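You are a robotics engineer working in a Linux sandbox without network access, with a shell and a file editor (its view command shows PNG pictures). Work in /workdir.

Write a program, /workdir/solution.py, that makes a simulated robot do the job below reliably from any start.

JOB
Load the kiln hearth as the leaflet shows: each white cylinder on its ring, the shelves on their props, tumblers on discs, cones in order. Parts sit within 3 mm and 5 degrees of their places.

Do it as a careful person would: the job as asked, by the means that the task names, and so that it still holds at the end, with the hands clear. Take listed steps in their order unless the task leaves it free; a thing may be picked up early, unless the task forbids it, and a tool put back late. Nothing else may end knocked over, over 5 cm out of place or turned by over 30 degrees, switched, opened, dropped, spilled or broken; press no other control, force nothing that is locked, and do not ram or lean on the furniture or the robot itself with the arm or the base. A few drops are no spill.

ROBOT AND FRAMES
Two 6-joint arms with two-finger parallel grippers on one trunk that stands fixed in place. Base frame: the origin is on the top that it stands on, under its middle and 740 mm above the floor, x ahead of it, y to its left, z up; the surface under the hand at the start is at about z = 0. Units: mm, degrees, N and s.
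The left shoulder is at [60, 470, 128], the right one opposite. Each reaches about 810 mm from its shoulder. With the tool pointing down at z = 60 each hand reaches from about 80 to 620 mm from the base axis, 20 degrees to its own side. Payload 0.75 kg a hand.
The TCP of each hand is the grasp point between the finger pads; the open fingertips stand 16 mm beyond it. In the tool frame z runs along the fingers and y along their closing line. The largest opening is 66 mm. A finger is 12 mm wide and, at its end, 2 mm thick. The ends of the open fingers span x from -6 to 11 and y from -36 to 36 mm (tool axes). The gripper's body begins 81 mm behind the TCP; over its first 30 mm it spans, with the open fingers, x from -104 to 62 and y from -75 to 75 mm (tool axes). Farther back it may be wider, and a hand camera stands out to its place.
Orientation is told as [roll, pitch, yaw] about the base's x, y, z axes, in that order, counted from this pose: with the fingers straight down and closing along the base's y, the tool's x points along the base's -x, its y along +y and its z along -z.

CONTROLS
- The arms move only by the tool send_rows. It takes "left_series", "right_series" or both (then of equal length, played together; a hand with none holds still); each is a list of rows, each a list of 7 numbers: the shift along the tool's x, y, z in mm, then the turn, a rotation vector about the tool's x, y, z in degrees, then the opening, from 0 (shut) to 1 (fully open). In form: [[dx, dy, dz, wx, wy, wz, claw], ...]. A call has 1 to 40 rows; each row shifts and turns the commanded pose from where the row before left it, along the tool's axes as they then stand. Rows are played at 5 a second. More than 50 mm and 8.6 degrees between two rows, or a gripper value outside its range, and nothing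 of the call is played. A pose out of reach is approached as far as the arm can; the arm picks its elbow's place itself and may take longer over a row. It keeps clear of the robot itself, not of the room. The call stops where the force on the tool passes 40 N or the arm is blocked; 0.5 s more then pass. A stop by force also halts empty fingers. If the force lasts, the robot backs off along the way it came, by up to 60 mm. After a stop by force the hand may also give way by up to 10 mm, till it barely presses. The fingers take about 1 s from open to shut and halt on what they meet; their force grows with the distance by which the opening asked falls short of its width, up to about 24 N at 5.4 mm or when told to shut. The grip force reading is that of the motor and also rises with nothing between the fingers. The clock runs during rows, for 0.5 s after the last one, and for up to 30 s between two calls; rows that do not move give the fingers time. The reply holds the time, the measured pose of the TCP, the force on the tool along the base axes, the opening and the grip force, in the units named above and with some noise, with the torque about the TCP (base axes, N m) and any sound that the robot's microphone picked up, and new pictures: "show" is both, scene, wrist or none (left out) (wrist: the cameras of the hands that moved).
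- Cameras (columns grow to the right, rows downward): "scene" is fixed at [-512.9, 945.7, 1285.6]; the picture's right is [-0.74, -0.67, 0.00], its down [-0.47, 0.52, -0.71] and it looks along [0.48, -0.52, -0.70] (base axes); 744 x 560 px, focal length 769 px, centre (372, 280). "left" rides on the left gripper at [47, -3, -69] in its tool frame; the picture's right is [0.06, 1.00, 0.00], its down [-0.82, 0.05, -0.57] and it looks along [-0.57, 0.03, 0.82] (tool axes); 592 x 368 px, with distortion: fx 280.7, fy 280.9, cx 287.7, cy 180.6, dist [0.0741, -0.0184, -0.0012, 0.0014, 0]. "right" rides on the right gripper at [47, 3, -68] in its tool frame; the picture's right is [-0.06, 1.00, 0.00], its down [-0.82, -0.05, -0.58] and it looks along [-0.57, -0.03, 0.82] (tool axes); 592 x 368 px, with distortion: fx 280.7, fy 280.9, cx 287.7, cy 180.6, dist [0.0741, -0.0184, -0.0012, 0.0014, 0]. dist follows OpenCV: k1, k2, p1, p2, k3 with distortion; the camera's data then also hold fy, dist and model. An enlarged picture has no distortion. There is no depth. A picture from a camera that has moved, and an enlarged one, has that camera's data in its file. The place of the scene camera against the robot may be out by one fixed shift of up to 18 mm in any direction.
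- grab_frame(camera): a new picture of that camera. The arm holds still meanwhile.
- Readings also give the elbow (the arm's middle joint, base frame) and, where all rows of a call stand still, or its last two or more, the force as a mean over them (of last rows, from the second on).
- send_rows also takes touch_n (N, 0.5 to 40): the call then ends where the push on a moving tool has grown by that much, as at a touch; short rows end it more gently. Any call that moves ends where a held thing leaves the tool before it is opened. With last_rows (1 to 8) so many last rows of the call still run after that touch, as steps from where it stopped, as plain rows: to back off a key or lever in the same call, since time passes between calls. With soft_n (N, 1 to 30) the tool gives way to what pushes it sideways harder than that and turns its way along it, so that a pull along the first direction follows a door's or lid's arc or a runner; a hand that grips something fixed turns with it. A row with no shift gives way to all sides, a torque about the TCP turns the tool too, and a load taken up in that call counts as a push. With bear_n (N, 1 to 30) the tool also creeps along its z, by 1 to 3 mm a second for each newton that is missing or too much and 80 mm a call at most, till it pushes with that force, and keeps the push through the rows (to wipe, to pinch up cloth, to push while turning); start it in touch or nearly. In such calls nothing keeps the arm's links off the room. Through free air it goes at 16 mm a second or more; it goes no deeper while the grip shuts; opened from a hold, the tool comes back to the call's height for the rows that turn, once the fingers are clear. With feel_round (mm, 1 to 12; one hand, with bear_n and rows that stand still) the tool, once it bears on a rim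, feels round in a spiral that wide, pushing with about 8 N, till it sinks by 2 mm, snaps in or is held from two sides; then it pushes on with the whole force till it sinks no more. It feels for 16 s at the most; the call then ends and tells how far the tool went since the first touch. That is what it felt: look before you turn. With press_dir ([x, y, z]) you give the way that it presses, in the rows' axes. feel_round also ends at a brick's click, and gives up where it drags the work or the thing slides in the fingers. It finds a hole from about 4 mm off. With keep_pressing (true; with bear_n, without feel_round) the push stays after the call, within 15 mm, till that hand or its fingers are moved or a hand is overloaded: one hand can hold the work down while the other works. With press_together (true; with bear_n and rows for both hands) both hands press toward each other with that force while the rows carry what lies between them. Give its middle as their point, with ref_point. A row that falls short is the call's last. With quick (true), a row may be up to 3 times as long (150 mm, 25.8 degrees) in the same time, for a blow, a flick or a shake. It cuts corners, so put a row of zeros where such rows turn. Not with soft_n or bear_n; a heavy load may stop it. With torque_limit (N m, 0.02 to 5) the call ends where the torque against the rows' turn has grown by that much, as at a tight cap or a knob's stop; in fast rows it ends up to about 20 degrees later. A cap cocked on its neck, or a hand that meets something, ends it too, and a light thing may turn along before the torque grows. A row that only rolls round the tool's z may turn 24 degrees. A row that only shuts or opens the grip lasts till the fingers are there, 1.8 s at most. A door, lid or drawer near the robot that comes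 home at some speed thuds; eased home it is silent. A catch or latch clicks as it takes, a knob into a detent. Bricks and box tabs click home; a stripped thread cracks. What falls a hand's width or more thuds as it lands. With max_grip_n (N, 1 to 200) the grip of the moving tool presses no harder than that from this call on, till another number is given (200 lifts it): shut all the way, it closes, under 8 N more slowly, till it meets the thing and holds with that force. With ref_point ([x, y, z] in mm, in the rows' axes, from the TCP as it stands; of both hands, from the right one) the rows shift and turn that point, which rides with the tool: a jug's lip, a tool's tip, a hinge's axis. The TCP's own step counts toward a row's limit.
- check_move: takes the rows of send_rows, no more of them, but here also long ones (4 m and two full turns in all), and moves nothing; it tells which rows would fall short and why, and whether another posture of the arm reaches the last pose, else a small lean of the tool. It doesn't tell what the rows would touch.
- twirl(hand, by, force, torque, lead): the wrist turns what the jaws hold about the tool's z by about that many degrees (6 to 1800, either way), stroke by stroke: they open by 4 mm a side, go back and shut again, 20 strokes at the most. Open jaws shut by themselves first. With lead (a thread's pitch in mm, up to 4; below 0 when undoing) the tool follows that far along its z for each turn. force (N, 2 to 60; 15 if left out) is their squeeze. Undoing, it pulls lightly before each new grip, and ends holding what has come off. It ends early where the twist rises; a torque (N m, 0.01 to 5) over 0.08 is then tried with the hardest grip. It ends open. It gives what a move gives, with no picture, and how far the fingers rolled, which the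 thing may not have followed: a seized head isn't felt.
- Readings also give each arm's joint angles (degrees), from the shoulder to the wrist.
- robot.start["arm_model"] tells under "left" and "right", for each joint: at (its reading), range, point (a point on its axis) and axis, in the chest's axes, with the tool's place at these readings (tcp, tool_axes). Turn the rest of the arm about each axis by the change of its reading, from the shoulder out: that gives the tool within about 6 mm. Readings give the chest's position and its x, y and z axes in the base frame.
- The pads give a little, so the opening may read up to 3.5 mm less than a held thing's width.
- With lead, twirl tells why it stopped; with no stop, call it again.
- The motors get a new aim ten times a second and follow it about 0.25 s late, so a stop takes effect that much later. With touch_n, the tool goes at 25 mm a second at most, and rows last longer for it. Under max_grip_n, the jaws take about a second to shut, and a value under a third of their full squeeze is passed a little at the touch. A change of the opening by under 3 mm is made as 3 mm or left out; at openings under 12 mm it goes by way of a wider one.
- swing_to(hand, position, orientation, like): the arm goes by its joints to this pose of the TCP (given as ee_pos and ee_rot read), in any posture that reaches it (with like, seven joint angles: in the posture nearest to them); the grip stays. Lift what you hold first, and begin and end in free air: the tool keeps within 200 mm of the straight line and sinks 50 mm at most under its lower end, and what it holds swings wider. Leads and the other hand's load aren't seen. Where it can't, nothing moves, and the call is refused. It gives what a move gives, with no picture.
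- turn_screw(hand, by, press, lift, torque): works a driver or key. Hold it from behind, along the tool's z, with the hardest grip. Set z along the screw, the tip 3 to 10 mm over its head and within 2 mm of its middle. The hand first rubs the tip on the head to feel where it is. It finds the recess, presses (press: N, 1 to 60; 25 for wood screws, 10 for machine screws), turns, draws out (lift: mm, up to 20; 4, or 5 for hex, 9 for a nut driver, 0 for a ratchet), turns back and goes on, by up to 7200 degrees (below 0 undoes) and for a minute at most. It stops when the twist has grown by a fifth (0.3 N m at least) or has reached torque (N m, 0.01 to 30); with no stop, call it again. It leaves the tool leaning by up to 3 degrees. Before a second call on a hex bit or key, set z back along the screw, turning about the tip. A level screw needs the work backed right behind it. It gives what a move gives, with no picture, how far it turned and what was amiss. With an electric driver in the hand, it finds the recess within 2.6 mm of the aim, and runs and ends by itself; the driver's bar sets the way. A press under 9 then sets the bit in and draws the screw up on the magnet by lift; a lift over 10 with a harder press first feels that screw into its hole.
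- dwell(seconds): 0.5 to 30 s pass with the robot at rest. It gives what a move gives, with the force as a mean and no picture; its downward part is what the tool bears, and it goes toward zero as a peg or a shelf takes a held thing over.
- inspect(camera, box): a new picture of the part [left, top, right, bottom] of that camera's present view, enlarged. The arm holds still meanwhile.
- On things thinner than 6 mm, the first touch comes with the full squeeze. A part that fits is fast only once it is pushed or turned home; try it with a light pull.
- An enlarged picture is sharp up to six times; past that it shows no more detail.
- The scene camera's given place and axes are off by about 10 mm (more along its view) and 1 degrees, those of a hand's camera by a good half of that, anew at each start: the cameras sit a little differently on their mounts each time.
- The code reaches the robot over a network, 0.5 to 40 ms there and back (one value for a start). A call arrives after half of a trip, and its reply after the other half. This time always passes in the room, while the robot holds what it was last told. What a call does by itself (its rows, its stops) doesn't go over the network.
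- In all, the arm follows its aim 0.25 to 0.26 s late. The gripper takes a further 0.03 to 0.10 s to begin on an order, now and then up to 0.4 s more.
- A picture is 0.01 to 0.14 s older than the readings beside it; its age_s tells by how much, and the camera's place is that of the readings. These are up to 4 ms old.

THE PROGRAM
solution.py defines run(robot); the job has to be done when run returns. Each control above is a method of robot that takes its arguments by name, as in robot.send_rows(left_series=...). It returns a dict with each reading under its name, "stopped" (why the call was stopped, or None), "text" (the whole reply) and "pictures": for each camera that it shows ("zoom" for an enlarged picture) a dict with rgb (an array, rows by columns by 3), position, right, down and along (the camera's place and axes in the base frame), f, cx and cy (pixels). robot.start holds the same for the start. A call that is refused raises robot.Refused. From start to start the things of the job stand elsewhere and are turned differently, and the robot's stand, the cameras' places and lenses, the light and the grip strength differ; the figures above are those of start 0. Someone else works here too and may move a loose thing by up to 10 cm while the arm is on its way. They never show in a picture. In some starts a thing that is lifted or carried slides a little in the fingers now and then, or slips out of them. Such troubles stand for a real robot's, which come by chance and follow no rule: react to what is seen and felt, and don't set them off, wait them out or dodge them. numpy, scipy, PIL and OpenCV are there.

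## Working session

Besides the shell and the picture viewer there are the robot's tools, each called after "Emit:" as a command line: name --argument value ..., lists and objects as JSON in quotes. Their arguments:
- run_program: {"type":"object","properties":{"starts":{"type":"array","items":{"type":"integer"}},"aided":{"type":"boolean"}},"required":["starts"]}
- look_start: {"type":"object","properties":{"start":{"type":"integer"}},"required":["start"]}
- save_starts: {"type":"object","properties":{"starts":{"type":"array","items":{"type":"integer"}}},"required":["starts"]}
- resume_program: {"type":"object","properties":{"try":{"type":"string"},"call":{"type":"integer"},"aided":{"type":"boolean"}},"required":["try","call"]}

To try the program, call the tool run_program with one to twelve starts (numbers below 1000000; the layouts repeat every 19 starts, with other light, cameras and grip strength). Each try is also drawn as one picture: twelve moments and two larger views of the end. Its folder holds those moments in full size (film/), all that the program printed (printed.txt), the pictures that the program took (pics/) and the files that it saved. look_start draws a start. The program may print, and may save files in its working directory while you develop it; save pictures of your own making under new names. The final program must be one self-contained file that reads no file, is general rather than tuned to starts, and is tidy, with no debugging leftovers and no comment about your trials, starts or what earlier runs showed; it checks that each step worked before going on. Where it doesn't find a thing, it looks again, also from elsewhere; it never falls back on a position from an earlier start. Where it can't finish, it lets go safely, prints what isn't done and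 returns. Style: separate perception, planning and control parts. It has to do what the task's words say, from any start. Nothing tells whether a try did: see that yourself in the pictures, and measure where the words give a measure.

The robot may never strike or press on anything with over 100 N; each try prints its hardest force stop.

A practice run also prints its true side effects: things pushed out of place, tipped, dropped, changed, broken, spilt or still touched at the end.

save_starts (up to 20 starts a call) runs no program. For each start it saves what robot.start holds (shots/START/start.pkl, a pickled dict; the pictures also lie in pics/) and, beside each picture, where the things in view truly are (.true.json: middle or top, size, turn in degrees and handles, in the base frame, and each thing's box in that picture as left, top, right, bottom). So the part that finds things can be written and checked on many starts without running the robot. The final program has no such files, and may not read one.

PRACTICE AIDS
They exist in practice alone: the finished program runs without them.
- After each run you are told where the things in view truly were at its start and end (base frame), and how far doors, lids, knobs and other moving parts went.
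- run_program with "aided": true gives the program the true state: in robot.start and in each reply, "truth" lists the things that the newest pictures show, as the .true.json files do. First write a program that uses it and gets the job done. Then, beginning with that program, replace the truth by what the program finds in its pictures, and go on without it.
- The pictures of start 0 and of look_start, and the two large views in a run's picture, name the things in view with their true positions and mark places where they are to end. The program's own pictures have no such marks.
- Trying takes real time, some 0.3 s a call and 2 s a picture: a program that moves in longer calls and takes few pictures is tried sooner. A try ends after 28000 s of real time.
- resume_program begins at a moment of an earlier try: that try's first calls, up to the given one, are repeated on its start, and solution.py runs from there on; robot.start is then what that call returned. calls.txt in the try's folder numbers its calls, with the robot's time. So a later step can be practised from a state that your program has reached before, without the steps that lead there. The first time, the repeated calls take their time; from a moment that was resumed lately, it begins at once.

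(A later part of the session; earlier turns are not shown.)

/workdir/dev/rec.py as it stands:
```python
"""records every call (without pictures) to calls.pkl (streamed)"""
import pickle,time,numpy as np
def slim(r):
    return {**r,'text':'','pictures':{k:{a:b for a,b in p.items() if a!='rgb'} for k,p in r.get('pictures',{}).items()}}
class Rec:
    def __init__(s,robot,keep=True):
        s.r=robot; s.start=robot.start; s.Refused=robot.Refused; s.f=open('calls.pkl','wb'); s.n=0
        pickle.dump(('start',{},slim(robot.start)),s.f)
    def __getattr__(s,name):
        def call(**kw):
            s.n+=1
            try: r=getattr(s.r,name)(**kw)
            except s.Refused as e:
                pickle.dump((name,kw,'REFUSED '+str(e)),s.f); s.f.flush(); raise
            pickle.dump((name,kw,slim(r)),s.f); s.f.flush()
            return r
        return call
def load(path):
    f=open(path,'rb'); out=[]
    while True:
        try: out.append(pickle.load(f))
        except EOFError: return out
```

```bash
cd /workdir; ls; ls src dev runs | head -120; wc -l src/*.py
```

```text
data
data_bak
dev
layouts.txt
pics
resume.txt
runs
shots
solution.py
src
src_ctx6
start0
dev:
__pycache__
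build.py
c1.py
cal.pkl
ck.py
ed.py
ev.sh
f1.py
f2.py
f3.py
full_stub.py
k1.py
kin.py
lib.py
live.py
m1.py
m2.py
m3.py
m4.py
mont.py
o1.py
p1.py
p2.py
plot.py
rec.py
replay.py
s1.py
s2.py
show.py
sum.py
t.py
t1.py
t2.py
t2_.py
t3.py
t4.py
tile.py
truth.py
x_wedge.py
x_wedge2.py
z1.py
z2.py
z3.py
z4.py
z5.py
z6.py
z7.py
z8.py
z9.py

runs:
002_start1
003_start16
004_start16
005_start16
006_start10
006_start16
006_start6
007_start16
008_start16
009_start16
010_start16
011_start16
012_start0
013_start1
013_start2
013_start3
013_start4
013_start5
013_start6
014_start10
014_start11
014_start12
014_start13
014_start14
014_start15
014_start16
014_start17
014_start18
014_start7
014_start8
014_start9
015_start16
015_start6
016_start16
017_start16
018_start16
019_start16
020_start16
021_start16
022_start5
023_start21
023_start24
023_start31
023_start35
024_start2
025_start24
026_start24
027_start39
027_start40
027_start43
027_start50

src:
a_geometry.py
b1_robot.py
b2_things.py
c_vision.py
d1_calibration.py
d2_finder.py
d3_tracking.py
e1_routes.py
e2_grasps.py
e3_transfers.py
f1_arm.py
g1_cell.py
g2_survey.py
g3_handling.py
h_job.py
   324 src/a_geometry.py
   158 src/b1_robot.py
   197 src/b2_things.py
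   288 src/c_vision.py
   170 src/d1_calibration.py
   296 src/d2_finder.py
   181 src/d3_tracking.py
   122 src/e1_routes.py
   216 src/e2_grasps.py
   210 src/e3_transfers.py
   146 src/f1_arm.py
    41 src/g1_cell.py
   176 src/g2_survey.py
   285 src/g3_handling.py
   105 src/h_job.py
  2915 total
```

```bash
cd /workdir; cat dev/replay.py; cat /tmp/r1.py; cat dev/live.py; cat dev/build.py; cat dev/full_stub.py
```

```text
"""offline replay of a run's recorded replies: job=replay(run, n) (n=0: from the start; else from checkpoint n)"""
from ck import *
import rec
class Fake:
    class Refused(Exception): pass
    def __init__(s,run,n):
        s.d=f'/workdir/runs/{run}'; s.C=rec.load(s.d+'/calls.pkl'); s.n=n; s.start=s.reply(0)
    def reply(s,n):
        r=dict(s.C[n][2]); r['pictures']={k:{**p,'rgb':cv2.imread(f'{s.d}/pics/{n:03d}_{k}.png')[...,::-1].copy()} for k,p in r['pictures'].items()}; return r
    def __getattr__(s,name):
        def call(**kw):
            s.n+=1
            assert s.C[s.n][0]==name,f'diverged at {s.n}: {s.C[s.n][0]} vs {name}'
            return s.reply(s.n)
        return call
def replay(run,n=0):
    r=live.ST['robot']=Fake(run,n); G['log']=lambda *a:print(f'[{r.n}]',*a) if ST.get('v') else None; G['checkpoint']=lambda j:None
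    return undump(f'/workdir/runs/{run}/ck/{n}.pkl') if n else Job(r)
import sys; sys.path.insert(0,'/workdir/dev')
from replay import *
j=replay(sys.argv[1]); j.surveyor.calibrate()
ex=G['examine']; tgt=np.array(eval(sys.argv[2]))
def examine(views,thing,others,*a,**k):
    c=ex(views,thing,others,*a,**k)
    if thing.kind.name==sys.argv[3] or np.linalg.norm(c.part.position[:2]-tgt)<30: print(thing.kind.name,thing.position,f'{yaw_of(thing.pose):.0f}','->',c.part.position,f'tilt {angle_between(c.part.pose[:3,2],Z):.0f} sup {c.fit.support:.2f} ev {c.fit.evidence:.0f} col {c.colour:.2f}')
    return c
G['examine']=examine
fm=j.surveyor.find_missing
def find_missing(views,grid):
    G['VIEWS']=views; fm(views,grid)
j.surveyor.find_missing=find_missing
j.surveyor.survey(); print(j.world.missing)
w=j.world; V=showing(G['VIEWS'],part(PROP,flat_pose(*tgt,46)),[])
ims=[]
for v in V[:6]:
    im=draw(v,w.parts,[]); p=v.project(np.array([*tgt,46.]))[0].astype(int); im=cv2.copyMakeBorder(im,150,150,150,150,0); ims.append(im[p[1]:p[1]+300,p[0]:p[0]+300])
while len(ims)<6: ims.append(ims[0]*0)
cv2.imwrite('/workdir/pics/m.png',np.vstack([np.hstack(ims[:3]),np.hstack(ims[3:])]))
"""dev hooks for live runs: log, snap, checkpoint, resume"""
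import lib,os,io,traceback,resource
from lib import *
from rec import Rec
G=vars(lib); ST={'n':0,'robot':None,'base':0,'t':0}
OUT=open('log.txt','a')
def now():
    return ST['base']+ST['robot'].n
def log(*a):
    print(f"[{now()}]",*a,file=OUT,flush=True)
os.makedirs('snap',exist_ok=True)
def snap(name,views,bodies,others=()):
    for i,v in enumerate(views):
        cv2.imwrite(f'snap/{now():04d}_{name}{i}.jpg',draw(v,bodies,others),[1,80])
    nm={id(v):k for k,v in statics().items()}
    pk=lambda B:[(nm.get(id(b.shape)) or [s.corners for s in b.shape.solids],b.pose) for b in B]
    pickle.dump(dict(views=[{**pack0(v),'rgb':cv2.imencode('.jpg',v.rgb,[1,96,cv2.IMWRITE_JPEG_SAMPLING_FACTOR,cv2.IMWRITE_JPEG_SAMPLING_FACTOR_444])[1]} for v in views],bodies=pk(bodies),others=pk(others)),open(f'snap/{now():04d}_{name}.pkl','wb'))
def pack0(v): return dict(f=v.focal,cx=v.centre[0]+.5,cy=v.centre[1]+.5,pose=v.pose,blk=[([s.corners for s in b.shape.solids],b.pose) for b in v.blockers])
def statics():
    d={}
    for k,v in G.items():
        if isinstance(v,(Shape,Kind,Body)): d[k]=v
    for i,s in enumerate(PLAN): d[f'slot{i}']=s
    for k in KINDS: d['shape '+k.name]=k.shape
    for k,v in BOARDS.items(): d[f'board{k}']=v
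    d['robot']=ST['robot']
    return d
def dump(o,path):
    ids={id(v):k for k,v in statics().items()}
    class P(pickle.Pickler):
        def persistent_id(s,x): return ids.get(id(x))
    with open(path,'wb') as f: P(f).dump(o)
def undump(path):
    d=statics()
    class U(pickle.Unpickler):
        def persistent_load(s,k): return d[k]
    return U(open(path,'rb')).load()
def checkpoint(job):
    if now()>ST.get('cap',2100) or len(job.planner.failures)>12: raise RuntimeError('dev cap')
    os.makedirs('ck',exist_ok=True); dump(job,f'ck/{now()}.pkl'); a=job.cell.arms
    log(f"CHECKPOINT t={max(x.reply['time_s'] for x in a):.0f} cpu={time.process_time():.0f} mem={resource.getrusage(0).ru_maxrss//1000}")
def probe(h,goal,label):
    if not ST.get('probe'): return
    m=h.arm.model; t0=h.arm.tool; V=h.look_over_load(goal); t=part(h.thing.kind,h.thing.pose); top=transform(goal,Z*t.shape.corners[:,2].max())
    out=[]
    for lean in (0.05,3):
        f=register(V[:1],[t],top,(3,3,3,lean,lean,2),2.5,h.others); out+=[twist_between(nearest_symmetry(t.kind,goal,t.pose),f.shift@t.pose,top),f'{f.support:.2f}']
    log('   PROBE',label,'top',*out,'tool',twist_between(goal@h.grip,t0)[:3],h.arm.force); snap(label,V,[Body(t.shape,f.shift@t.pose)],h.others); h.arm.model=m
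TR=open('trace.pkl','ab')
def trace(arm,trail,ways,free):
    pickle.dump(dict(n=now(),side=arm.side,start=trail[0],goal=trail[-1],rows=len(trail)-3,way=ways[-1],sag=arm.sag,band=arm.band,end=arm.joints,free=free,hold=arm.holding,t=arm.reply['time_s']),TR); TR.flush()
G.update(trace=trace,probe=probe,log=log,snap=snap,checkpoint=checkpoint)
def begin(robot):
    r=Rec(robot,ST.get("keep",False)); ST['robot']=r
    if robot.start['time_s']>1:
        resume=[l.strip() for l in open('/workdir/resume.txt') if l.split('/')[-3].split('_')[1]==os.getcwd().split('/')[-1].split('_')[1]][-1]; log('RESUME',resume)
        ST['base']=int(os.path.basename(resume)[:-4]); return undump(resume)
    return Job(r)
import glob,re
s=''.join(open(f).read() for f in sorted(glob.glob('/workdir/src/*.py')))
s='\n'.join(l for l in s.split('\n') if not l.endswith('# dev'))
s=s.replace('except Trouble as trouble:\n                if self.grip','except Trouble:\n                if self.grip').replace('except Trouble as trouble:\n            self.recover','except Trouble:\n            self.recover')
s=re.sub(r'\n{4,}','\n\n\n',s)
open('/workdir/solution.py','w').write(s); compile(s,'solution.py','exec'); print(len(s.split('\n')),'lines')
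import sys; sys.path.insert(0,'/workdir/dev')
from live import *
def run(robot):
    job=begin(robot)
    try:
        if job.world.table is None: job.prepare()
        job.work()
    except Exception:
        log(traceback.format_exc()); print(traceback.format_exc()[-200:])
    job.withdraw()
    log('END',len(job.world.loaded),f"t={max(x.reply['time_s'] for x in job.cell.arms):.0f} cpu={time.process_time():.0f} mem={resource.getrusage(0).ru_maxrss//1000}")
    print('loaded',len(job.world.loaded))
```

Emit:
run_program --starts '[62,69,58,57]'

```text
start 62: the program ran to its end; ended at 1362 s after 1171 calls; force stops 0; side effects: none; picture: runs/028_start62/film.png
truly, at the start (base frame, mm): kiln hearth middle [340.0, 27.0, 23.0], turned -92.0 degrees; shelf prop middle [168.0, 243.0, 13.0], turned -117.0 degrees; shelf prop middle [272.0, 420.0, 47.0], turned 76.0 degrees; shelf prop middle [198.0, 537.0, 38.0], turned 162.0 degrees; shelf prop middle [298.0, 225.0, 47.0], turned 4.0 degrees; narrow porcelain cylinder middle [163.0, -167.0, 18.0], turned 88.0 degrees; medium porcelain cylinder middle [638.0, -259.0, 27.0], turned -88.0 degrees; wide porcelain cylinder middle [390.0, -154.0, 33.0], turned 0.0 degrees; kiln shelf middle [462.0, 325.0, 22.0], turned -90.0 degrees; firing disc middle [288.0, -216.0, 13.0], turned 31.0 degrees; dipped tumbler middle [567.0, -250.0, 26.0], turned -62.0 degrees; kiln shelf middle [372.0, 325.0, 22.0], turned -90.0 degrees; firing disc middle [442.0, -352.0, 13.0], turned 57.0 degrees; dipped tumbler middle [382.0, -262.0, 35.0], turned -90.0 degrees; cone plaque middle [96.0, -194.0, 7.0], turned -119.0 degrees; witness cone middle [411.0, -207.0, 39.0], turned 145.0 degrees
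truly, at the end (base frame, mm): kiln hearth middle [340.0, 27.0, 23.0], turned -92.0 degrees; shelf prop middle [314.0, 122.0, 79.0], turned 88.0 degrees; shelf prop middle [394.0, -68.0, 79.0], turned 88.0 degrees; shelf prop middle [400.0, 119.0, 79.0], turned -92.0 degrees; shelf prop middle [309.0, -65.0, 79.0], turned 88.0 degrees; narrow porcelain cylinder middle [313.0, 68.0, 76.0], turned -65.0 degrees; medium porcelain cylinder middle [311.0, -6.0, 73.0], turned -31.0 degrees; wide porcelain cylinder middle [398.0, 25.0, 70.0], turned -15.0 degrees; kiln shelf middle [312.0, 28.0, 121.0], turned -92.0 degrees; firing disc middle [395.0, -29.0, 130.0], turned -51.0 degrees; dipped tumbler middle [399.0, 80.0, 160.0], turned -91.0 degrees; kiln shelf middle [398.0, 25.0, 121.0], turned -92.0 degrees; firing disc middle [399.0, 80.0, 130.0], turned 65.0 degrees; dipped tumbler middle [396.0, -28.0, 160.0], turned -106.0 degrees; cone plaque middle [314.0, 66.0, 133.0], turned -92.0 degrees; witness cone middle [314.0, 99.0, 161.0], turned 148.0 degrees
loaded 18

start 69: the program ran to its end; ended at 1084 s after 968 calls; force stops 0; side effects: none; picture: runs/028_start69/film.png
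truly, at the start (base frame, mm): kiln hearth middle [341.0, 12.0, 23.0], turned -91.0 degrees; shelf prop middle [263.0, 452.0, 47.0], turned -45.0 degrees; shelf prop middle [281.0, 296.0, 47.0], turned 73.0 degrees; shelf prop middle [165.0, 154.0, 38.0], turned 52.0 degrees; narrow porcelain cylinder middle [405.0, -358.0, 39.0], turned -171.0 degrees; medium porcelain cylinder middle [443.0, -238.0, 36.0], turned 168.0 degrees; wide porcelain cylinder middle [562.0, -410.0, 24.0], turned 110.0 degrees; kiln shelf middle [462.0, 325.0, 22.0], turned -90.0 degrees; firing disc middle [524.0, -260.0, 9.0], turned -96.0 degrees; dipped tumbler middle [196.0, -249.0, 30.0], turned 104.0 degrees; kiln shelf middle [372.0, 325.0, 22.0], turned -90.0 degrees; firing disc middle [283.0, -189.0, 13.0], turned -9.0 degrees; dipped tumbler middle [382.0, -262.0, 35.0], turned -90.0 degrees; cone plaque middle [92.0, -244.0, 7.0], turned -83.0 degrees; witness cone middle [170.0, -175.0, 2.0], turned 103.0 degrees; witness cone middle [475.0, -315.0, 39.0], turned -159.0 degrees
truly, at the end (base frame, mm): kiln hearth middle [341.0, 12.0, 23.0], turned -91.0 degrees; shelf prop middle [402.0, 104.0, 79.0], turned 89.0 degrees; shelf prop middle [396.0, -83.0, 79.0], turned 89.0 degrees; shelf prop middle [311.0, -81.0, 79.0], turned 89.0 degrees; shelf prop middle [316.0, 106.0, 79.0], turned -91.0 degrees; narrow porcelain cylinder middle [313.0, 52.0, 76.0], turned 158.0 degrees; medium porcelain cylinder middle [313.0, -21.0, 73.0], turned 111.0 degrees; wide porcelain cylinder middle [398.0, 11.0, 70.0], turned 153.0 degrees; kiln shelf middle [313.0, 13.0, 121.0], turned -91.0 degrees; firing disc middle [400.0, 65.0, 130.0], turned -94.0 degrees; dipped tumbler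 middle [399.0, 66.0, 160.0], turned -32.0 degrees; kiln shelf middle [399.0, 10.0, 121.0], turned -91.0 degrees; firing disc middle [397.0, -45.0, 130.0], turned -91.0 degrees; dipped tumbler middle [397.0, -45.0, 160.0], turned -118.0 degrees; cone plaque middle [314.0, 54.0, 133.0], turned -91.0 degrees; witness cone middle [317.0, 88.0, 161.0], turned -92.0 degrees
loaded 18

start 58: the program ran to its end; ended at 2059 s after 2105 calls; force stops 0; side effects: none; picture: runs/028_start58/film.png
truly, at the start (base frame, mm): kiln hearth middle [280.0, -112.0, 23.0], turned -93.0 degrees; shelf prop middle [249.0, 270.0, 47.0], turned -126.0 degrees; shelf prop middle [102.0, 160.0, 38.0], turned -15.0 degrees; shelf prop middle [181.0, 171.0, 47.0], turned -72.0 degrees; shelf prop middle [94.0, 255.0, 38.0], turned 10.0 degrees; medium porcelain cylinder middle [592.0, -568.0, 27.0], turned 4.0 degrees; wide porcelain cylinder middle [255.0, -451.0, 33.0], turned 5.0 degrees; kiln shelf middle [412.0, 175.0, 22.0], turned -90.0 degrees; firing disc middle [62.0, -321.0, 4.0], turned -156.0 degrees; dipped tumbler middle [344.0, -351.0, 35.0], turned -169.0 degrees; kiln shelf middle [322.0, 175.0, 22.0], turned -90.0 degrees; firing disc middle [501.0, -464.0, 4.0], turned 176.0 degrees; dipped tumbler middle [332.0, -412.0, 35.0], turned -90.0 degrees; cone plaque middle [253.0, -347.0, 16.0], turned -66.0 degrees; witness cone middle [362.0, -587.0, 2.0], turned -175.0 degrees; witness cone middle [454.0, -611.0, 30.0], turned -170.0 degrees
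truly, at the end (base frame, mm): kiln hearth middle [280.0, -112.0, 23.0], turned -93.0 degrees; shelf prop middle [248.0, -204.0, 79.0], turned -94.0 degrees; shelf prop middle [258.0, -16.0, 79.0], turned 87.0 degrees; shelf prop middle [333.0, -209.0, 79.0], turned -93.0 degrees; shelf prop middle [343.0, -22.0, 79.0], turned 87.0 degrees; narrow porcelain cylinder middle [254.0, -72.0, 76.0], turned 159.0 degrees; medium porcelain cylinder middle [250.0, -143.0, 73.0], turned 124.0 degrees; wide porcelain cylinder middle [338.0, -115.0, 70.0], turned -61.0 degrees; kiln shelf middle [338.0, -116.0, 121.0], turned -93.0 degrees; firing disc middle [334.0, -171.0, 130.0], turned 55.0 degrees; dipped tumbler middle [341.0, -61.0, 160.0], turned -176.0 degrees; kiln shelf middle [253.0, -111.0, 121.0], turned -93.0 degrees; firing disc middle [342.0, -61.0, 130.0], turned -26.0 degrees; dipped tumbler middle [335.0, -171.0, 160.0], turned 42.0 degrees; cone plaque middle [254.0, -71.0, 133.0], turned -93.0 degrees; witness cone middle [259.0, -38.0, 161.0], turned -93.0 degrees
>ST.get('cap',2100) or len(job.planner.failures)>12: raise RuntimeError('dev cap')
                                                                 ^^^^^^^^^^^^^^^^^^^^^^^^^^^^^
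RuntimeError: dev cap

loaded 17

start 57: the program ran to its end; ended at 1232 s after 1142 calls; force stops 0; side effects: none; picture: runs/028_start57/film.png
truly, at the start (base frame, mm): kiln hearth middle [354.0, 47.0, 23.0], turned -89.0 degrees; shelf prop middle [250.0, 415.0, 22.0], turned -114.0 degrees; shelf prop middle [215.0, 125.0, 38.0], turned -172.0 degrees; shelf prop middle [298.0, 231.0, 47.0], turned -95.0 degrees; shelf prop middle [272.0, 323.0, 22.0], turned 153.0 degrees; narrow porcelain cylinder middle [415.0, -370.0, 39.0], turned 114.0 degrees; medium porcelain cylinder middle [199.0, -461.0, 27.0], turned 112.0 degrees; wide porcelain cylinder middle [465.0, -180.0, 33.0], turned -90.0 degrees; kiln shelf middle [462.0, 325.0, 22.0], turned -90.0 degrees; firing disc middle [307.0, -148.0, 13.0], turned -86.0 degrees; dipped tumbler middle [503.0, -371.0, 35.0], turned -103.0 degrees; kiln shelf middle [372.0, 325.0, 22.0], turned -90.0 degrees; firing disc middle [380.0, -141.0, 13.0], turned -106.0 degrees; dipped tumbler middle [382.0, -262.0, 35.0], turned -90.0 degrees; cone plaque middle [148.0, -322.0, 7.0], turned 53.0 degrees; witness cone middle [95.0, -178.0, 30.0], turned -40.0 degrees
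truly, at the end (base frame, mm): kiln hearth middle [354.0, 47.0, 23.0], turned -89.0 degrees; shelf prop middle [325.0, 140.0, 79.0], turned -89.0 degrees; shelf prop middle [328.0, -48.0, 79.0], turned -89.0 degrees; shelf prop middle [414.0, -45.0, 79.0], turned -89.0 degrees; shelf prop middle [410.0, 142.0, 79.0], turned 91.0 degrees; narrow porcelain cylinder middle [325.0, 86.0, 76.0], turned 135.0 degrees; medium porcelain cylinder middle [328.0, 13.0, 73.0], turned 7.0 degrees; wide porcelain cylinder middle [412.0, 48.0, 70.0], turned -88.0 degrees; kiln shelf middle [326.0, 48.0, 121.0], turned -89.0 degrees; firing disc middle [411.0, 102.0, 130.0], turned -27.0 degrees; dipped tumbler middle [410.0, 103.0, 160.0], turned -113.0 degrees; kiln shelf middle [411.0, 47.0, 121.0], turned -89.0 degrees; firing disc middle [413.0, -8.0, 130.0], turned -143.0 degrees; dipped tumbler middle [414.0, -7.0, 160.0], turned -146.0 degrees; cone plaque middle [326.0, 88.0, 133.0], turned -91.0 degrees; witness cone middle [330.0, 122.0, 161.0], turned -93.0 degrees
loaded 18
```

```bash
cd /workdir; cat src/h_job.py src/g3_handling.py
```

```text
# ======================================================================================================
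# The job
# ======================================================================================================

class Job:
    """Loads the leaflet's places in their order, and checks each."""

    MOST_TRANSFERS = 16   # for any one place

    def __init__(self, robot):
        self.cell = Cell(robot)
        self.world = self.cell.world
        self.surveyor = Surveyor(self.cell)
        self.planner = Planner(self.world, self.cell.arms)
        self.transfers, self.placings = Counter(), Counter()

    @property
    def open_slots(self):
        return [slot for slot in PLAN if slot not in self.world.loaded]

    def prepare(self):
        self.surveyor.calibrate()
        self.surveyor.survey()
        self.surveyor.search_everywhere(2)

    def choose(self, slot):
        """The next transfer for a slot. While there is none, the parts for it are looked at anew."""
        world = self.world
        for _ in range(5):
            if not any(thing.kind is slot.kind for thing in world.loose):
                self.surveyor.search_everywhere(2)
            transfer = self.planner.next_transfer(slot)
            if transfer:
                return transfer
            log("NOTE no transfer")  # dev
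            world.trim_clutter(5.0)
            for thing in [thing for thing in world.loose if thing.kind is slot.kind]:
                world.forget(thing)
                self.surveyor.search(thing.position)
        raise Trouble(f"no {slot.kind.name} was found that the hands can take")

    def accept(self, slot, thing):
        """Count a part as loaded if it is well within the tolerance; the more often it was placed, the less well."""
        self.placings[slot] += 1
        log(f"RESULT {slot.name} {3 * self.world.error(slot, thing):.1f} mm {misplacement(thing, self.world.target(slot))[1]:.1f} deg")  # dev
        if self.world.error(slot, thing) < min(0.58 + 0.08 * self.placings[slot], 0.93):
            self.world.loaded[slot] = thing

    def advance(self, slot):
        """Make one transfer towards loading a slot."""
        checkpoint(self)  # dev
        self.transfers[slot] += 1
        if self.transfers[slot] > self.MOST_TRANSFERS:
            raise Trouble(f"the {slot.name} could not be brought to its place")
        transfer = self.choose(slot)
        log(f"{slot.name}: {transfer.thing.kind.name} at {transfer.thing.position} by {transfer.arm.hand} tilt {angle_between(transfer.tool[:3, 2], -Z):.0f} skew {transfer.skew} cost {transfer.cost:.1f} final {transfer.final} to {transfer.goal[:3, 3]}")  # dev
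        self.world.unload(transfer.thing)
        handler = Handler(self.cell, transfer, slot)
        try:
            handler.run()
        except Trouble as trouble:
            self.take_stock(transfer, trouble)
            if np.linalg.norm((handler.mishap - self.world.hearth.position)[:2]) < 220:
                self.surveyor.review()
        else:
            if transfer.final:
                self.accept(slot, transfer.thing)

    def take_stock(self, transfer, trouble):
        """After a transfer has failed, find what has moved and note what to shun."""
        if isinstance(trouble, Shifted):
            self.surveyor.follow_hearth()
        else:
            self.planner.failures.append((transfer, 0.4 if isinstance(trouble, Lost) else 1.0))
        if isinstance(trouble, Lost):
            log("LOST", trouble)  # dev
            self.surveyor.search(trouble.near)
            self.surveyor.search_everywhere(2)

    def work(self):
        """Load everything; the load is looked over before the shelves cover it, and at the end."""
        for stage in (list(itertools.takewhile(lambda slot: slot.kind is not SHELF, PLAN)), PLAN):
            while self.open_slots and self.open_slots[0] in stage:
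                self.advance(self.open_slots[0])
                if not self.open_slots or self.open_slots[0] not in stage:
                    self.surveyor.review()

    def withdraw(self):
        for arm in self.cell.arms:
            with contextlib.suppress(Trouble):
                self.cell.park(arm)


def run(robot):
    job = Job(robot)
    try:
        job.prepare()
        job.work()
    except (Trouble, robot.Refused) as trouble:
        print(f"Stopped: {trouble}.")
    job.withdraw()
    names = [slot.name for slot in job.open_slots]
    print(f"Not loaded: {', '.join(names)}." if names else "The hearth is loaded as the leaflet shows.")


# ======================================================================================================
# Control: picking and placing, guided by the cameras
# ======================================================================================================

NUDGES = np.vstack([np.zeros((2, 3)), at_height(polygon(0.8, 3), 0)])   # of the aim, on each try at a recess
ARM_DRIFT = np.diag(np.repeat([1.0, 0.3], 3) ** 2)   # the covariance of a calibrated arm's error
IN_HAND = (1.2, 0.3, 1.2, 0.5, 1.0, 0.7)             # how well a part's place in the fingers is known, along the tool's axes


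class Handler:
    """Carries out one transfer."""

    def __init__(self, cell, transfer, slot):
        self.cell, self.world, self.transfer, self.slot = cell, cell.world, transfer, slot
        self.arm, self.thing = transfer.arm, transfer.thing
        self.camera, self.calibrated = cell.cameras[self.arm], self.arm.model
        self.width, self.opening = float(transfer.grasp.widths), float(transfer.grasp.openings)
        self.origin = self.thing.pose
        self.grip = None     # the tool's pose in the frame of the part, while that is held
        self.mishap = None   # where the tool was when trouble came

    @property
    def others(self):
        return self.world.bodies(self.thing)

    def lose(self, thing, why):
        self.world.forget(thing)
        raise Lost(f"the {thing.kind.name} {why}", thing.position)

    def check_surroundings(self, spot):
        """Make sure that the loose parts round a spot are still where they were."""
        near = [other for other in self.world.loose
                if other is not self.thing and np.linalg.norm(other.position - spot) < 200]
        if near:
            points = np.vstack([other.corners for other in near])
            views = [self.camera.view(points, 1.1), self.cell.scene.view(points, 1.1)]
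            for other in near:
                if not still_there(views, other, self.world.bodies(other)):
                    self.lose(other, "is no longer where it was")

    def sight_resting(self, views, reach):
        """Measure the part; as the level that it rests on is known, an error of height is the arm's."""
        arm, thing = self.arm, self.thing
        fit = fit_resting(views, thing, self.others, reach)
        found = part(thing.kind, fit.shift @ thing.pose)
        log(f"   sight {twist_between(thing.pose, found.pose)} sup {fit.support:.2f} ev {fit.evidence:.0f}"); snap("sight", views, [found], self.others)  # dev
        if fit.support < 0.4 and fit.expected > 25:
            self.lose(thing, "is not where it should be")
        thing.pose = seated(found)
        arm.model = arm.model.moved(make_pose(position=thing.position - found.position))

    def close_up(self, padding=1.4):
        return [self.camera.view(self.thing.corners, padding)]

    def approach(self):
        """Bring the open fingers round the part; returns the grasp in the part's frame."""
        arm, thing, cell = self.arm, self.thing, self.cell
        grip = inverse(thing.pose) @ self.transfer.tool
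        cell.make_way(arm)
        arm.asked_opening = self.opening
        cell.go(arm, arm.model.joints(lookout(arm.model, self.transfer.tool, self.opening, cell.obstacles(arm))))
        self.sight_resting(self.close_up(1.8), 8.0)
        self.check_surroundings(thing.position)
        if Relief(self.others).room((thing.pose @ grip)[None], hand_points([self.opening])[0])[0] < 0.6 * TIGHTEST:
            raise Trouble(f"there is no room for that grasp on the {thing.kind.name}")
        up = way_out(thing.pose @ grip)
        arm.glide(shifted(thing.pose @ grip, HOVER * up), 20.0)
        self.sight_resting(self.close_up(), 4.0)
        arm.settle(shifted(thing.pose @ grip, HOVER * up), 1.2)
        arm.glide(shifted(thing.pose @ grip, 4 * up), 10.0)
        self.sight_resting(self.close_up(), 3.0)
        arm.settle(shifted(thing.pose @ grip, 4 * up), 0.9)
        arm.glide(thing.pose @ grip, 3.0, free=False)
        log("   at grasp", twist_between(thing.pose @ grip, arm.tool))  # dev
        return grip

    def grasp(self):
        """Shut the fingers on the part, and measure where that has left it."""
        arm, thing, grip = self.arm, self.thing, self.approach()
        arm.set_fingers(0, self.transfer.grasp.forces)
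        log(f"   gap {arm.opening:.1f} of {self.width:.1f}", twist_between(thing.pose @ grip, arm.tool))  # dev
        if not arm.holding or not -4.5 < arm.opening - self.width < (4.0 if thing.kind.turns == 3 else 1.5):
            raise Trouble(f"the fingers did not close squarely on the {thing.kind.name}")
        across, closing = arm.tool[:3, :2].T
        centring = closing * (closing @ twist_between(thing.pose @ grip, arm.tool)[:3])
        centred = Body(thing.shape, motion(np.append(centring, across * self.transfer.skew), transform(arm.tool, PADS)) @ thing.pose)
        views = self.close_up()
        fit = register(views, [centred], centred.position, (0.7, 0.7, 0.3, 0.5, 0.5, 1.5), 1.5, self.others)
        log(f"   closed {twist_between(np.eye(4), inverse(arm.tool) @ fit.shift @ arm.tool, 9 * Z)} sup {fit.support:.2f} ev {fit.evidence:.0f}"); snap("closed", views, [Body(thing.shape, fit.shift @ centred.pose)], self.others)  # dev
        self.origin = thing.pose = fit.shift @ centred.pose
        self.grip = inverse(thing.pose) @ arm.tool

    def slide(self, goal):
        self.move_part(shifted(self.thing.pose, (goal[:3, 3] - self.thing.position) * [1, 1, 0]), 6.0, free=False)
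        self.let_go(goal)
        self.sight_resting(self.close_up(1.8), 8.0)

    def raise_part(self):
        self.move_part(shifted(self.thing.pose, HOVER * Z), 9.0)
        self.arm.model = self.calibrated
        self.sight_held(self.close_up())

    def track(self):
        self.thing.pose = self.arm.tool @ inverse(self.grip)

    def move_part(self, pose, stride, within=None, free=True):
        """Take the held part in a straight line to a pose, and settle it there if a tolerance is given."""
        try:
            self.arm.glide(pose @ self.grip, stride, free)
            if within:
                self.arm.settle(pose @ self.grip, within)
        finally:
            self.track()

    def sight_held(self, views):
        arm, thing = self.arm, self.thing
        if not arm.holding:
            raise Trouble(f"the {thing.kind.name} slipped out")
        self.track()
        fit = fit_held(views, thing, arm.tool, self.others)
        snap("held", views, [Body(thing.shape, fit.shift @ thing.pose)], self.others)  # dev
        self.adopt(fit)
        return fit

    def adopt(self, fit):
        """Take over a fit of the held part, if the pictures bear it out."""
        if fit.support > 0.4:
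            self.thing.pose = fit.shift @ self.thing.pose
            self.grip = inverse(self.thing.pose) @ self.arm.tool

    def look_over_load(self):
        """Views of the part from the hand and from afar, lined up with the load; and the covariance of the arm's error."""
        arm, world, pivot = self.arm, self.world, transform(self.arm.tool, PADS)
        load, others = world.load, world.bodies(*world.load)
        near = [*self.close_up(), self.camera.view(np.vstack([body.corners for body in load]), 1.0)]
        afar = [self.cell.scene.view(self.thing.corners, 1.3)]
        fit = line_up(near, load, pivot, ARM_DRIFT, 2.5, others)
        arm.model = arm.model.moved(inverse(fit.shift))
        check = line_up(afar, load, pivot, (0.8, 0.8, 0.8, 0.05, 0.05, 0.05), 2.0, others)
        log(f"   drift {twist_between(np.eye(4), fit.shift, pivot)} sup {fit.support:.2f} ev {fit.evidence:.0f} scene {twist_between(np.eye(4), check.shift, pivot)[:3]} {check.support:.2f}/{check.evidence:.0f}"); snap("drift", [near[1], *afar], load, others)  # dev
        if max(fit.support, check.support) < 0.3 and fit.expected > 100:
            raise Shifted("the hearth is no longer where it was")
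        if self.slot.depth and self.slot.bases:   # a socket leaves so little play that its plaque is measured each time
            plaque = world.loaded[self.slot.bases[0]]
            found = register(near, [plaque], plaque.position, (1, 1, 0.1, 0.05, 0.05, 1), 3.0, world.bodies(plaque))
            log(f"   plaque {twist_between(np.eye(4), found.shift, plaque.position)} {found.support:.2f}/{found.evidence:.0f}")  # dev
            if found.support > 0.5:
                plaque.pose = found.shift @ plaque.pose
                line_up(afar, [plaque], pivot, (0.4, 0.4, 0.4, 0.02, 0.02, 0.02), 1.0, world.bodies(plaque))
        for view in (near[0], *afar):
            blank_edges(view, load, others)
        return near[:1], afar, doubt(fit, ARM_DRIFT)

    def sight_over_load(self):
        """Measure the held part against the load: with the hand's camera, and then what that leaves open from afar."""
        near, afar, spread = self.look_over_load()
        spread = spread + doubt(self.sight_held(near), tool_spread(self.arm.tool, IN_HAND))
        fit = register(afar, [self.thing], transform(self.arm.tool, PADS), spread, 2.5, self.others, play=0.3)
        log(f"   afar {twist_between(np.eye(4), fit.shift, fit.pivot)} {fit.support:.2f}/{fit.evidence:.0f}")  # dev
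        self.adopt(fit)

    def bring_above(self, goals):
        """Carry the part over the best of the goals; returns that goal and the height from which to let go."""
        arm, thing, relief = self.arm, self.thing, Relief(self.others)
        for _ in range(4):
            goal, drop = plan_placing(arm, thing, self.width, goals, relief)
            above = shifted(goal, HOVER * Z)
            if np.linalg.norm(twist_between(thing.pose, above)) < 10:
                return goal, drop
            self.cell.go(arm, arm.model.joints(above @ self.grip), thing)
            self.sight_held(self.close_up())
        raise Trouble(f"the {thing.kind.name} keeps moving in the fingers")

    def lower(self, pose, depth):
        """Bring the part down to a pose: without pressing on a level, and into a recess while it goes on sinking."""
        def height():
            return self.thing.position[2] - pose[2, 3]

        if not depth:
            self.move_part(shifted(pose, 0.007 * self.thing.shape.bounds[1] * Z), 3.0, free=False)
        before = np.inf
        while depth and 1.2 < height() < before - 0.7:
            before = height()
            self.move_part(shifted(pose, max(before - 4.5, -2.0) * Z), 3.0, free=False)

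    def has_arrived(self, pose, depth, slack):
        """Whether the held part is near enough to a pose to be let go."""
        across, height, angle = map(np.linalg.norm, np.split(twist_between(pose, self.thing.pose), [2, 3]))
        return angle < 3 * slack and (across < 2 * slack and height < 0.4 * depth if depth else across < slack and height < 3 * slack)

    def set_down(self, pose, depth, slack):
        """Settle the part just over a pose and lower it; again if the joints' friction has led it astray."""
        for growth in (1.0, 1.15, 1.3):
            self.move_part(shifted(pose, (depth + 2.8) * Z), 5.0, 0.6 * slack)
            above = twist_between(pose, self.thing.pose)  # dev
            self.lower(pose, depth)
            log("   lowered", above[:3], twist_between(pose, self.thing.pose), self.arm.force)  # dev
            if self.has_arrived(pose, depth, growth * slack):
                break

    def aim(self, goal, final):
        """Measure the held part; returns the goal, brought up to date."""
        if not final:
            self.sight_held(self.close_up())
            return goal
        self.sight_over_load()
        return nearest_symmetry(self.thing.kind, self.world.target(self.slot), goal)

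    def place(self, goals, final):
        """Set the part down at one of the goals, let go once it is seen to be there, and see where it has come to rest."""
        depth, slack = (self.slot.depth, 0.9) if final else (0.0, 2.0)
        for attempt, nudge in enumerate(NUDGES):
            goal, drop = self.bring_above(goals)
            if not final:
                self.check_surroundings(goal[:3, 3])
            for height in (12, 5)[:1 + (depth > POCKET_DEPTH)]:
                self.move_part(shifted(self.aim(goal, final), (drop + depth + height) * Z), 10.0)
            goal = self.aim(goal, final)
            self.set_down(shifted(goal, drop * Z + nudge * (depth > 0)), depth, slack)
            goal = self.aim(goal, final)
            log("   at goal", twist_between(shifted(goal, drop * Z), self.thing.pose))  # dev
            if self.has_arrived(shifted(goal, drop * Z), depth, slack * (1.9 + 0.3 * attempt)):
                self.let_go(goal)
                return self.sight_resting(sum(self.look_over_load()[:2], []) if final else self.close_up(), 5.0)
            self.lift()
        raise Trouble(f"the {self.thing.kind.name} does not go into its place")

    def lift(self):
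        self.arm.back_off(HOVER * Z)
        self.track()

    def let_go(self, goal):
        self.arm.set_fingers(self.opening)
        self.thing.pose, self.grip = goal, None
        self.arm.back_off(HOVER * way_out(self.arm.tool))

    def put_aside(self):
        """Get rid of the held part: on a free spot, or where it was taken, or else on whatever lies under it."""
        thing, relief = self.thing, Relief(self.others)
        self.lift()
        for downs in ([-Z], thing.kind.rests[1:2], None):
            goals = self.origin[None] if downs is None else relay_poses(thing.kind, relief, self.world.table, thing.position, downs)
            try:
                return self.place(goals, False)
            except Trouble as trouble:
                log("   put aside:", trouble)  # dev
                if self.grip is None:
                    raise
                if not self.arm.holding:
                    return self.recover()
        with contextlib.suppress(Trouble):
            self.arm.back_off(Z * (relief.height(thing.corners) - thing.corners[:, 2]).max())
        self.track()
        self.let_go(thing.pose)
        self.lose(thing, "had to be let go")

    def recover(self):
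        """After trouble, leave the hand empty and clear of the part."""
        arm = self.arm
        if self.grip is not None and arm.holding:
            return self.put_aside()
        if arm.holding:
            arm.set_fingers(self.opening)
        if self.grip is not None:
            self.track()
        arm.back_off(HOVER * way_out(arm.tool))
        if self.grip is not None:
            self.lose(self.thing, "slipped out")

    def run(self):
        try:
            self.grasp()
            if self.transfer.grasp.forces == GENTLE:
                return self.slide(self.transfer.goal)
            self.raise_part()
            self.place(self.transfer.goal[None], self.transfer.final)
        except Trouble as trouble:
            log("TROUBLE", trouble)  # dev
            self.mishap = self.arm.tool[:3, 3]
            self.recover()
            raise
        finally:
            self.arm.model = self.calibrated
```

```bash
cd /workdir; N=5000 python dev/sum.py 028_start58; N=2500 python dev/sum.py 028_start62 028_start69 028_start57
```

```text
028_start58 |194 ncyli R40=0.9/0.0 |230 wcyli R10=0.6/0.0 |266 mcyli R10=1.3/0.0 |304 rrprop R40=0.5/0.0 |342 frprop L10 relay . |372 frprop R20=0.4/0.6 |410 rlprop L20=0.9/0.1 |447 flprop L30=0.6/0.2 |491 rshel L40=1.4/0.3 |530 fshel L30=1.4/0.1 |565 ldisc R10=1.2/0.0 |607 rdisc R40 c13=1.4/0.0 |646 gtumb R10 <659 right arm stopped: held thing left tool> |675 gtumb R10=1.4/0.0 |712 btumb R10=1.2/0.0 |747 plaq R0 <761 right arm stopped: held thing left tool> |777 plaq R20=1.7/0.1 |816 tile R0=1.3/0.2 |871 ycone R0 c38 relay . |904 ycone R43 c19=1.6/0.4 |947 pcone R0=1.4/0.4 |987 pcone R20=2.7/0.3 |1027 pcone R10=3.7/0.9 |1066 pcone R10=3.7/2.5 |1103 pcone R10=3.5/1.9 |1139 pcone R10=3.4/1.8 |1175 pcone R10=3.2/0.9 |1213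 pcone R10=4.7/1.0 |1251 pcone R10=4.6/1.4 |1289 pcone R10=5.1/3.1 |1329 pcone R10=4.0/0.5 |1367 pcone R10=3.2/0.2 |1409 pcone R10=4.6/0.2 |1448 pcone R10 . <1486 purple cone is not where it should be> <1670 FAULT plaque> <1670 FAULT pink cone> |1685 plaq[ycone] L20 relay . |1711 plaq[pcone] R10 relay . <1743 NOTE no transfer> |1758 plaq R20=1.3/0.0 |1792 ycone L20=1.1/0.8 |1836 pcone R0 <1841 purple cone is no longer where it was> |1944 pcone R20=0.6/0.5 |1988 pcone R14s-14 c64 relay <1990 purple cone is not where it should be> !!     if now()>ST.get('cap',2100) or len(job.planner.failures)>12: raise RuntimeError('dev cap') !! RuntimeError: dev cap <2105 END 17 t=2059 cpu=200 mem=662> 

028_start57 |277 ncyli R30=0.8/0.0 |316 wcyli R30=0.6/0.0 |353 mcyli R20=0.7/0.0 |388 rrprop L30=0.1/0.1 |428 frprop L20=0.7/0.1 |464 rlprop L40=0.6/0.1 |506 flprop L10 c17 relay . |530 flprop L40=0.6/0.1 |574 rshel L10=0.6/0.2 |614 fshel L10=1.0/0.3 |651 ldisc R40=1.3/0.0 |695 rdisc R20=1.0/0.0 |731 gtumb R50=1.2/0.0 |770 btumb R30=0.9/0.0 |807 plaq R30=0.9/0.1 |850 tile R20=0.6/0.0 |891 ycone R40=1.5/2.1 |957 pcone R40=2.6/0.3 |1003 pcone L0=0.9/1.5 |1043 pcone R40=2.2/0.9 |1085 pcone L10=1.7/0.5 <1142 END 18 t=1232 cpu=119 mem=699> 

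028_start62 |108 ncyli R10 c19 relay . |138 ncyli R40=0.6/0.0 |179 wcyli R20=0.0/0.0 |213 mcyli R20=0.3/0.0 |256 rrprop L30=0.2/0.1 |300 frprop L20=0.3/0.1 |343 rlprop L20=0.5/0.4 |383 flprop L9 c17 relay . |408 flprop L40=0.8/0.2 |457 rshel L20=0.5/0.5 |497 fshel L10=0.7/0.1 |538 ldisc R40=1.1/0.0 |586 rdisc R20=1.1/0.0 |632 gtumb R40=2.1/0.0 |672 gtumb L20=0.7/0.0 |708 btumb R20=1.2/0.0 |756 plaq R17s-14 c30 relay . |784 plaq R20=2.6/0.3 |825 plaq L10=0.9/0.2 |859 tile R10=1.2/0.2 |904 ycone R40=0.6/0.5 |951 pcone R30=2.3/1.3 |997 pcone L10=1.9/0.1 |1034 pcone R29 relay |1049 pcone R40 c62 relay <1060 fingers did not close squarely on purple cone> |1061 pcone R40 c61 relay <1063 purple cone is not where it should be> |1079 pcone R20 c40 relay . |1106 pcone R43 c19=1.8/0.9 <1171 END 18 t=1362 cpu=113 mem=413> 

028_start69 |107 ncyli R20=0.9/0.0 |144 wcyli R20=0.4/0.0 |183 mcyli R10=1.0/0.0 |221 rrprop L40=0.4/0.0 |264 frprop L30=0.7/0.1 |299 rlprop L10=0.9/0.1 |338 flprop L20 <350 left arm stopped: held thing left tool> |366 flprop L20=0.6/0.3 |412 rshel L20=0.4/0.4 |453 fshel L10=0.5/0.1 |490 ldisc R24=0.8/0.0 |535 rdisc R10=0.8/0.0 |572 gtumb R23 <578 green tumbler is not where it should be> |594 gtumb R40=0.5/0.0 |632 btumb R20=1.0/0.0 |671 plaq R20 c27=1.1/0.1 |710 tile R10=1.0/0.0 |748 ycone R11 c38 relay . |775 ycone R43 c18=0.7/0.0 |820 pcone R30=1.3/0.1 |865 pcone R20=2.4/1.0 |911 pcone R20=0.9/0.2 <968 END 18 t=1084 cpu=93 mem=414> 
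```

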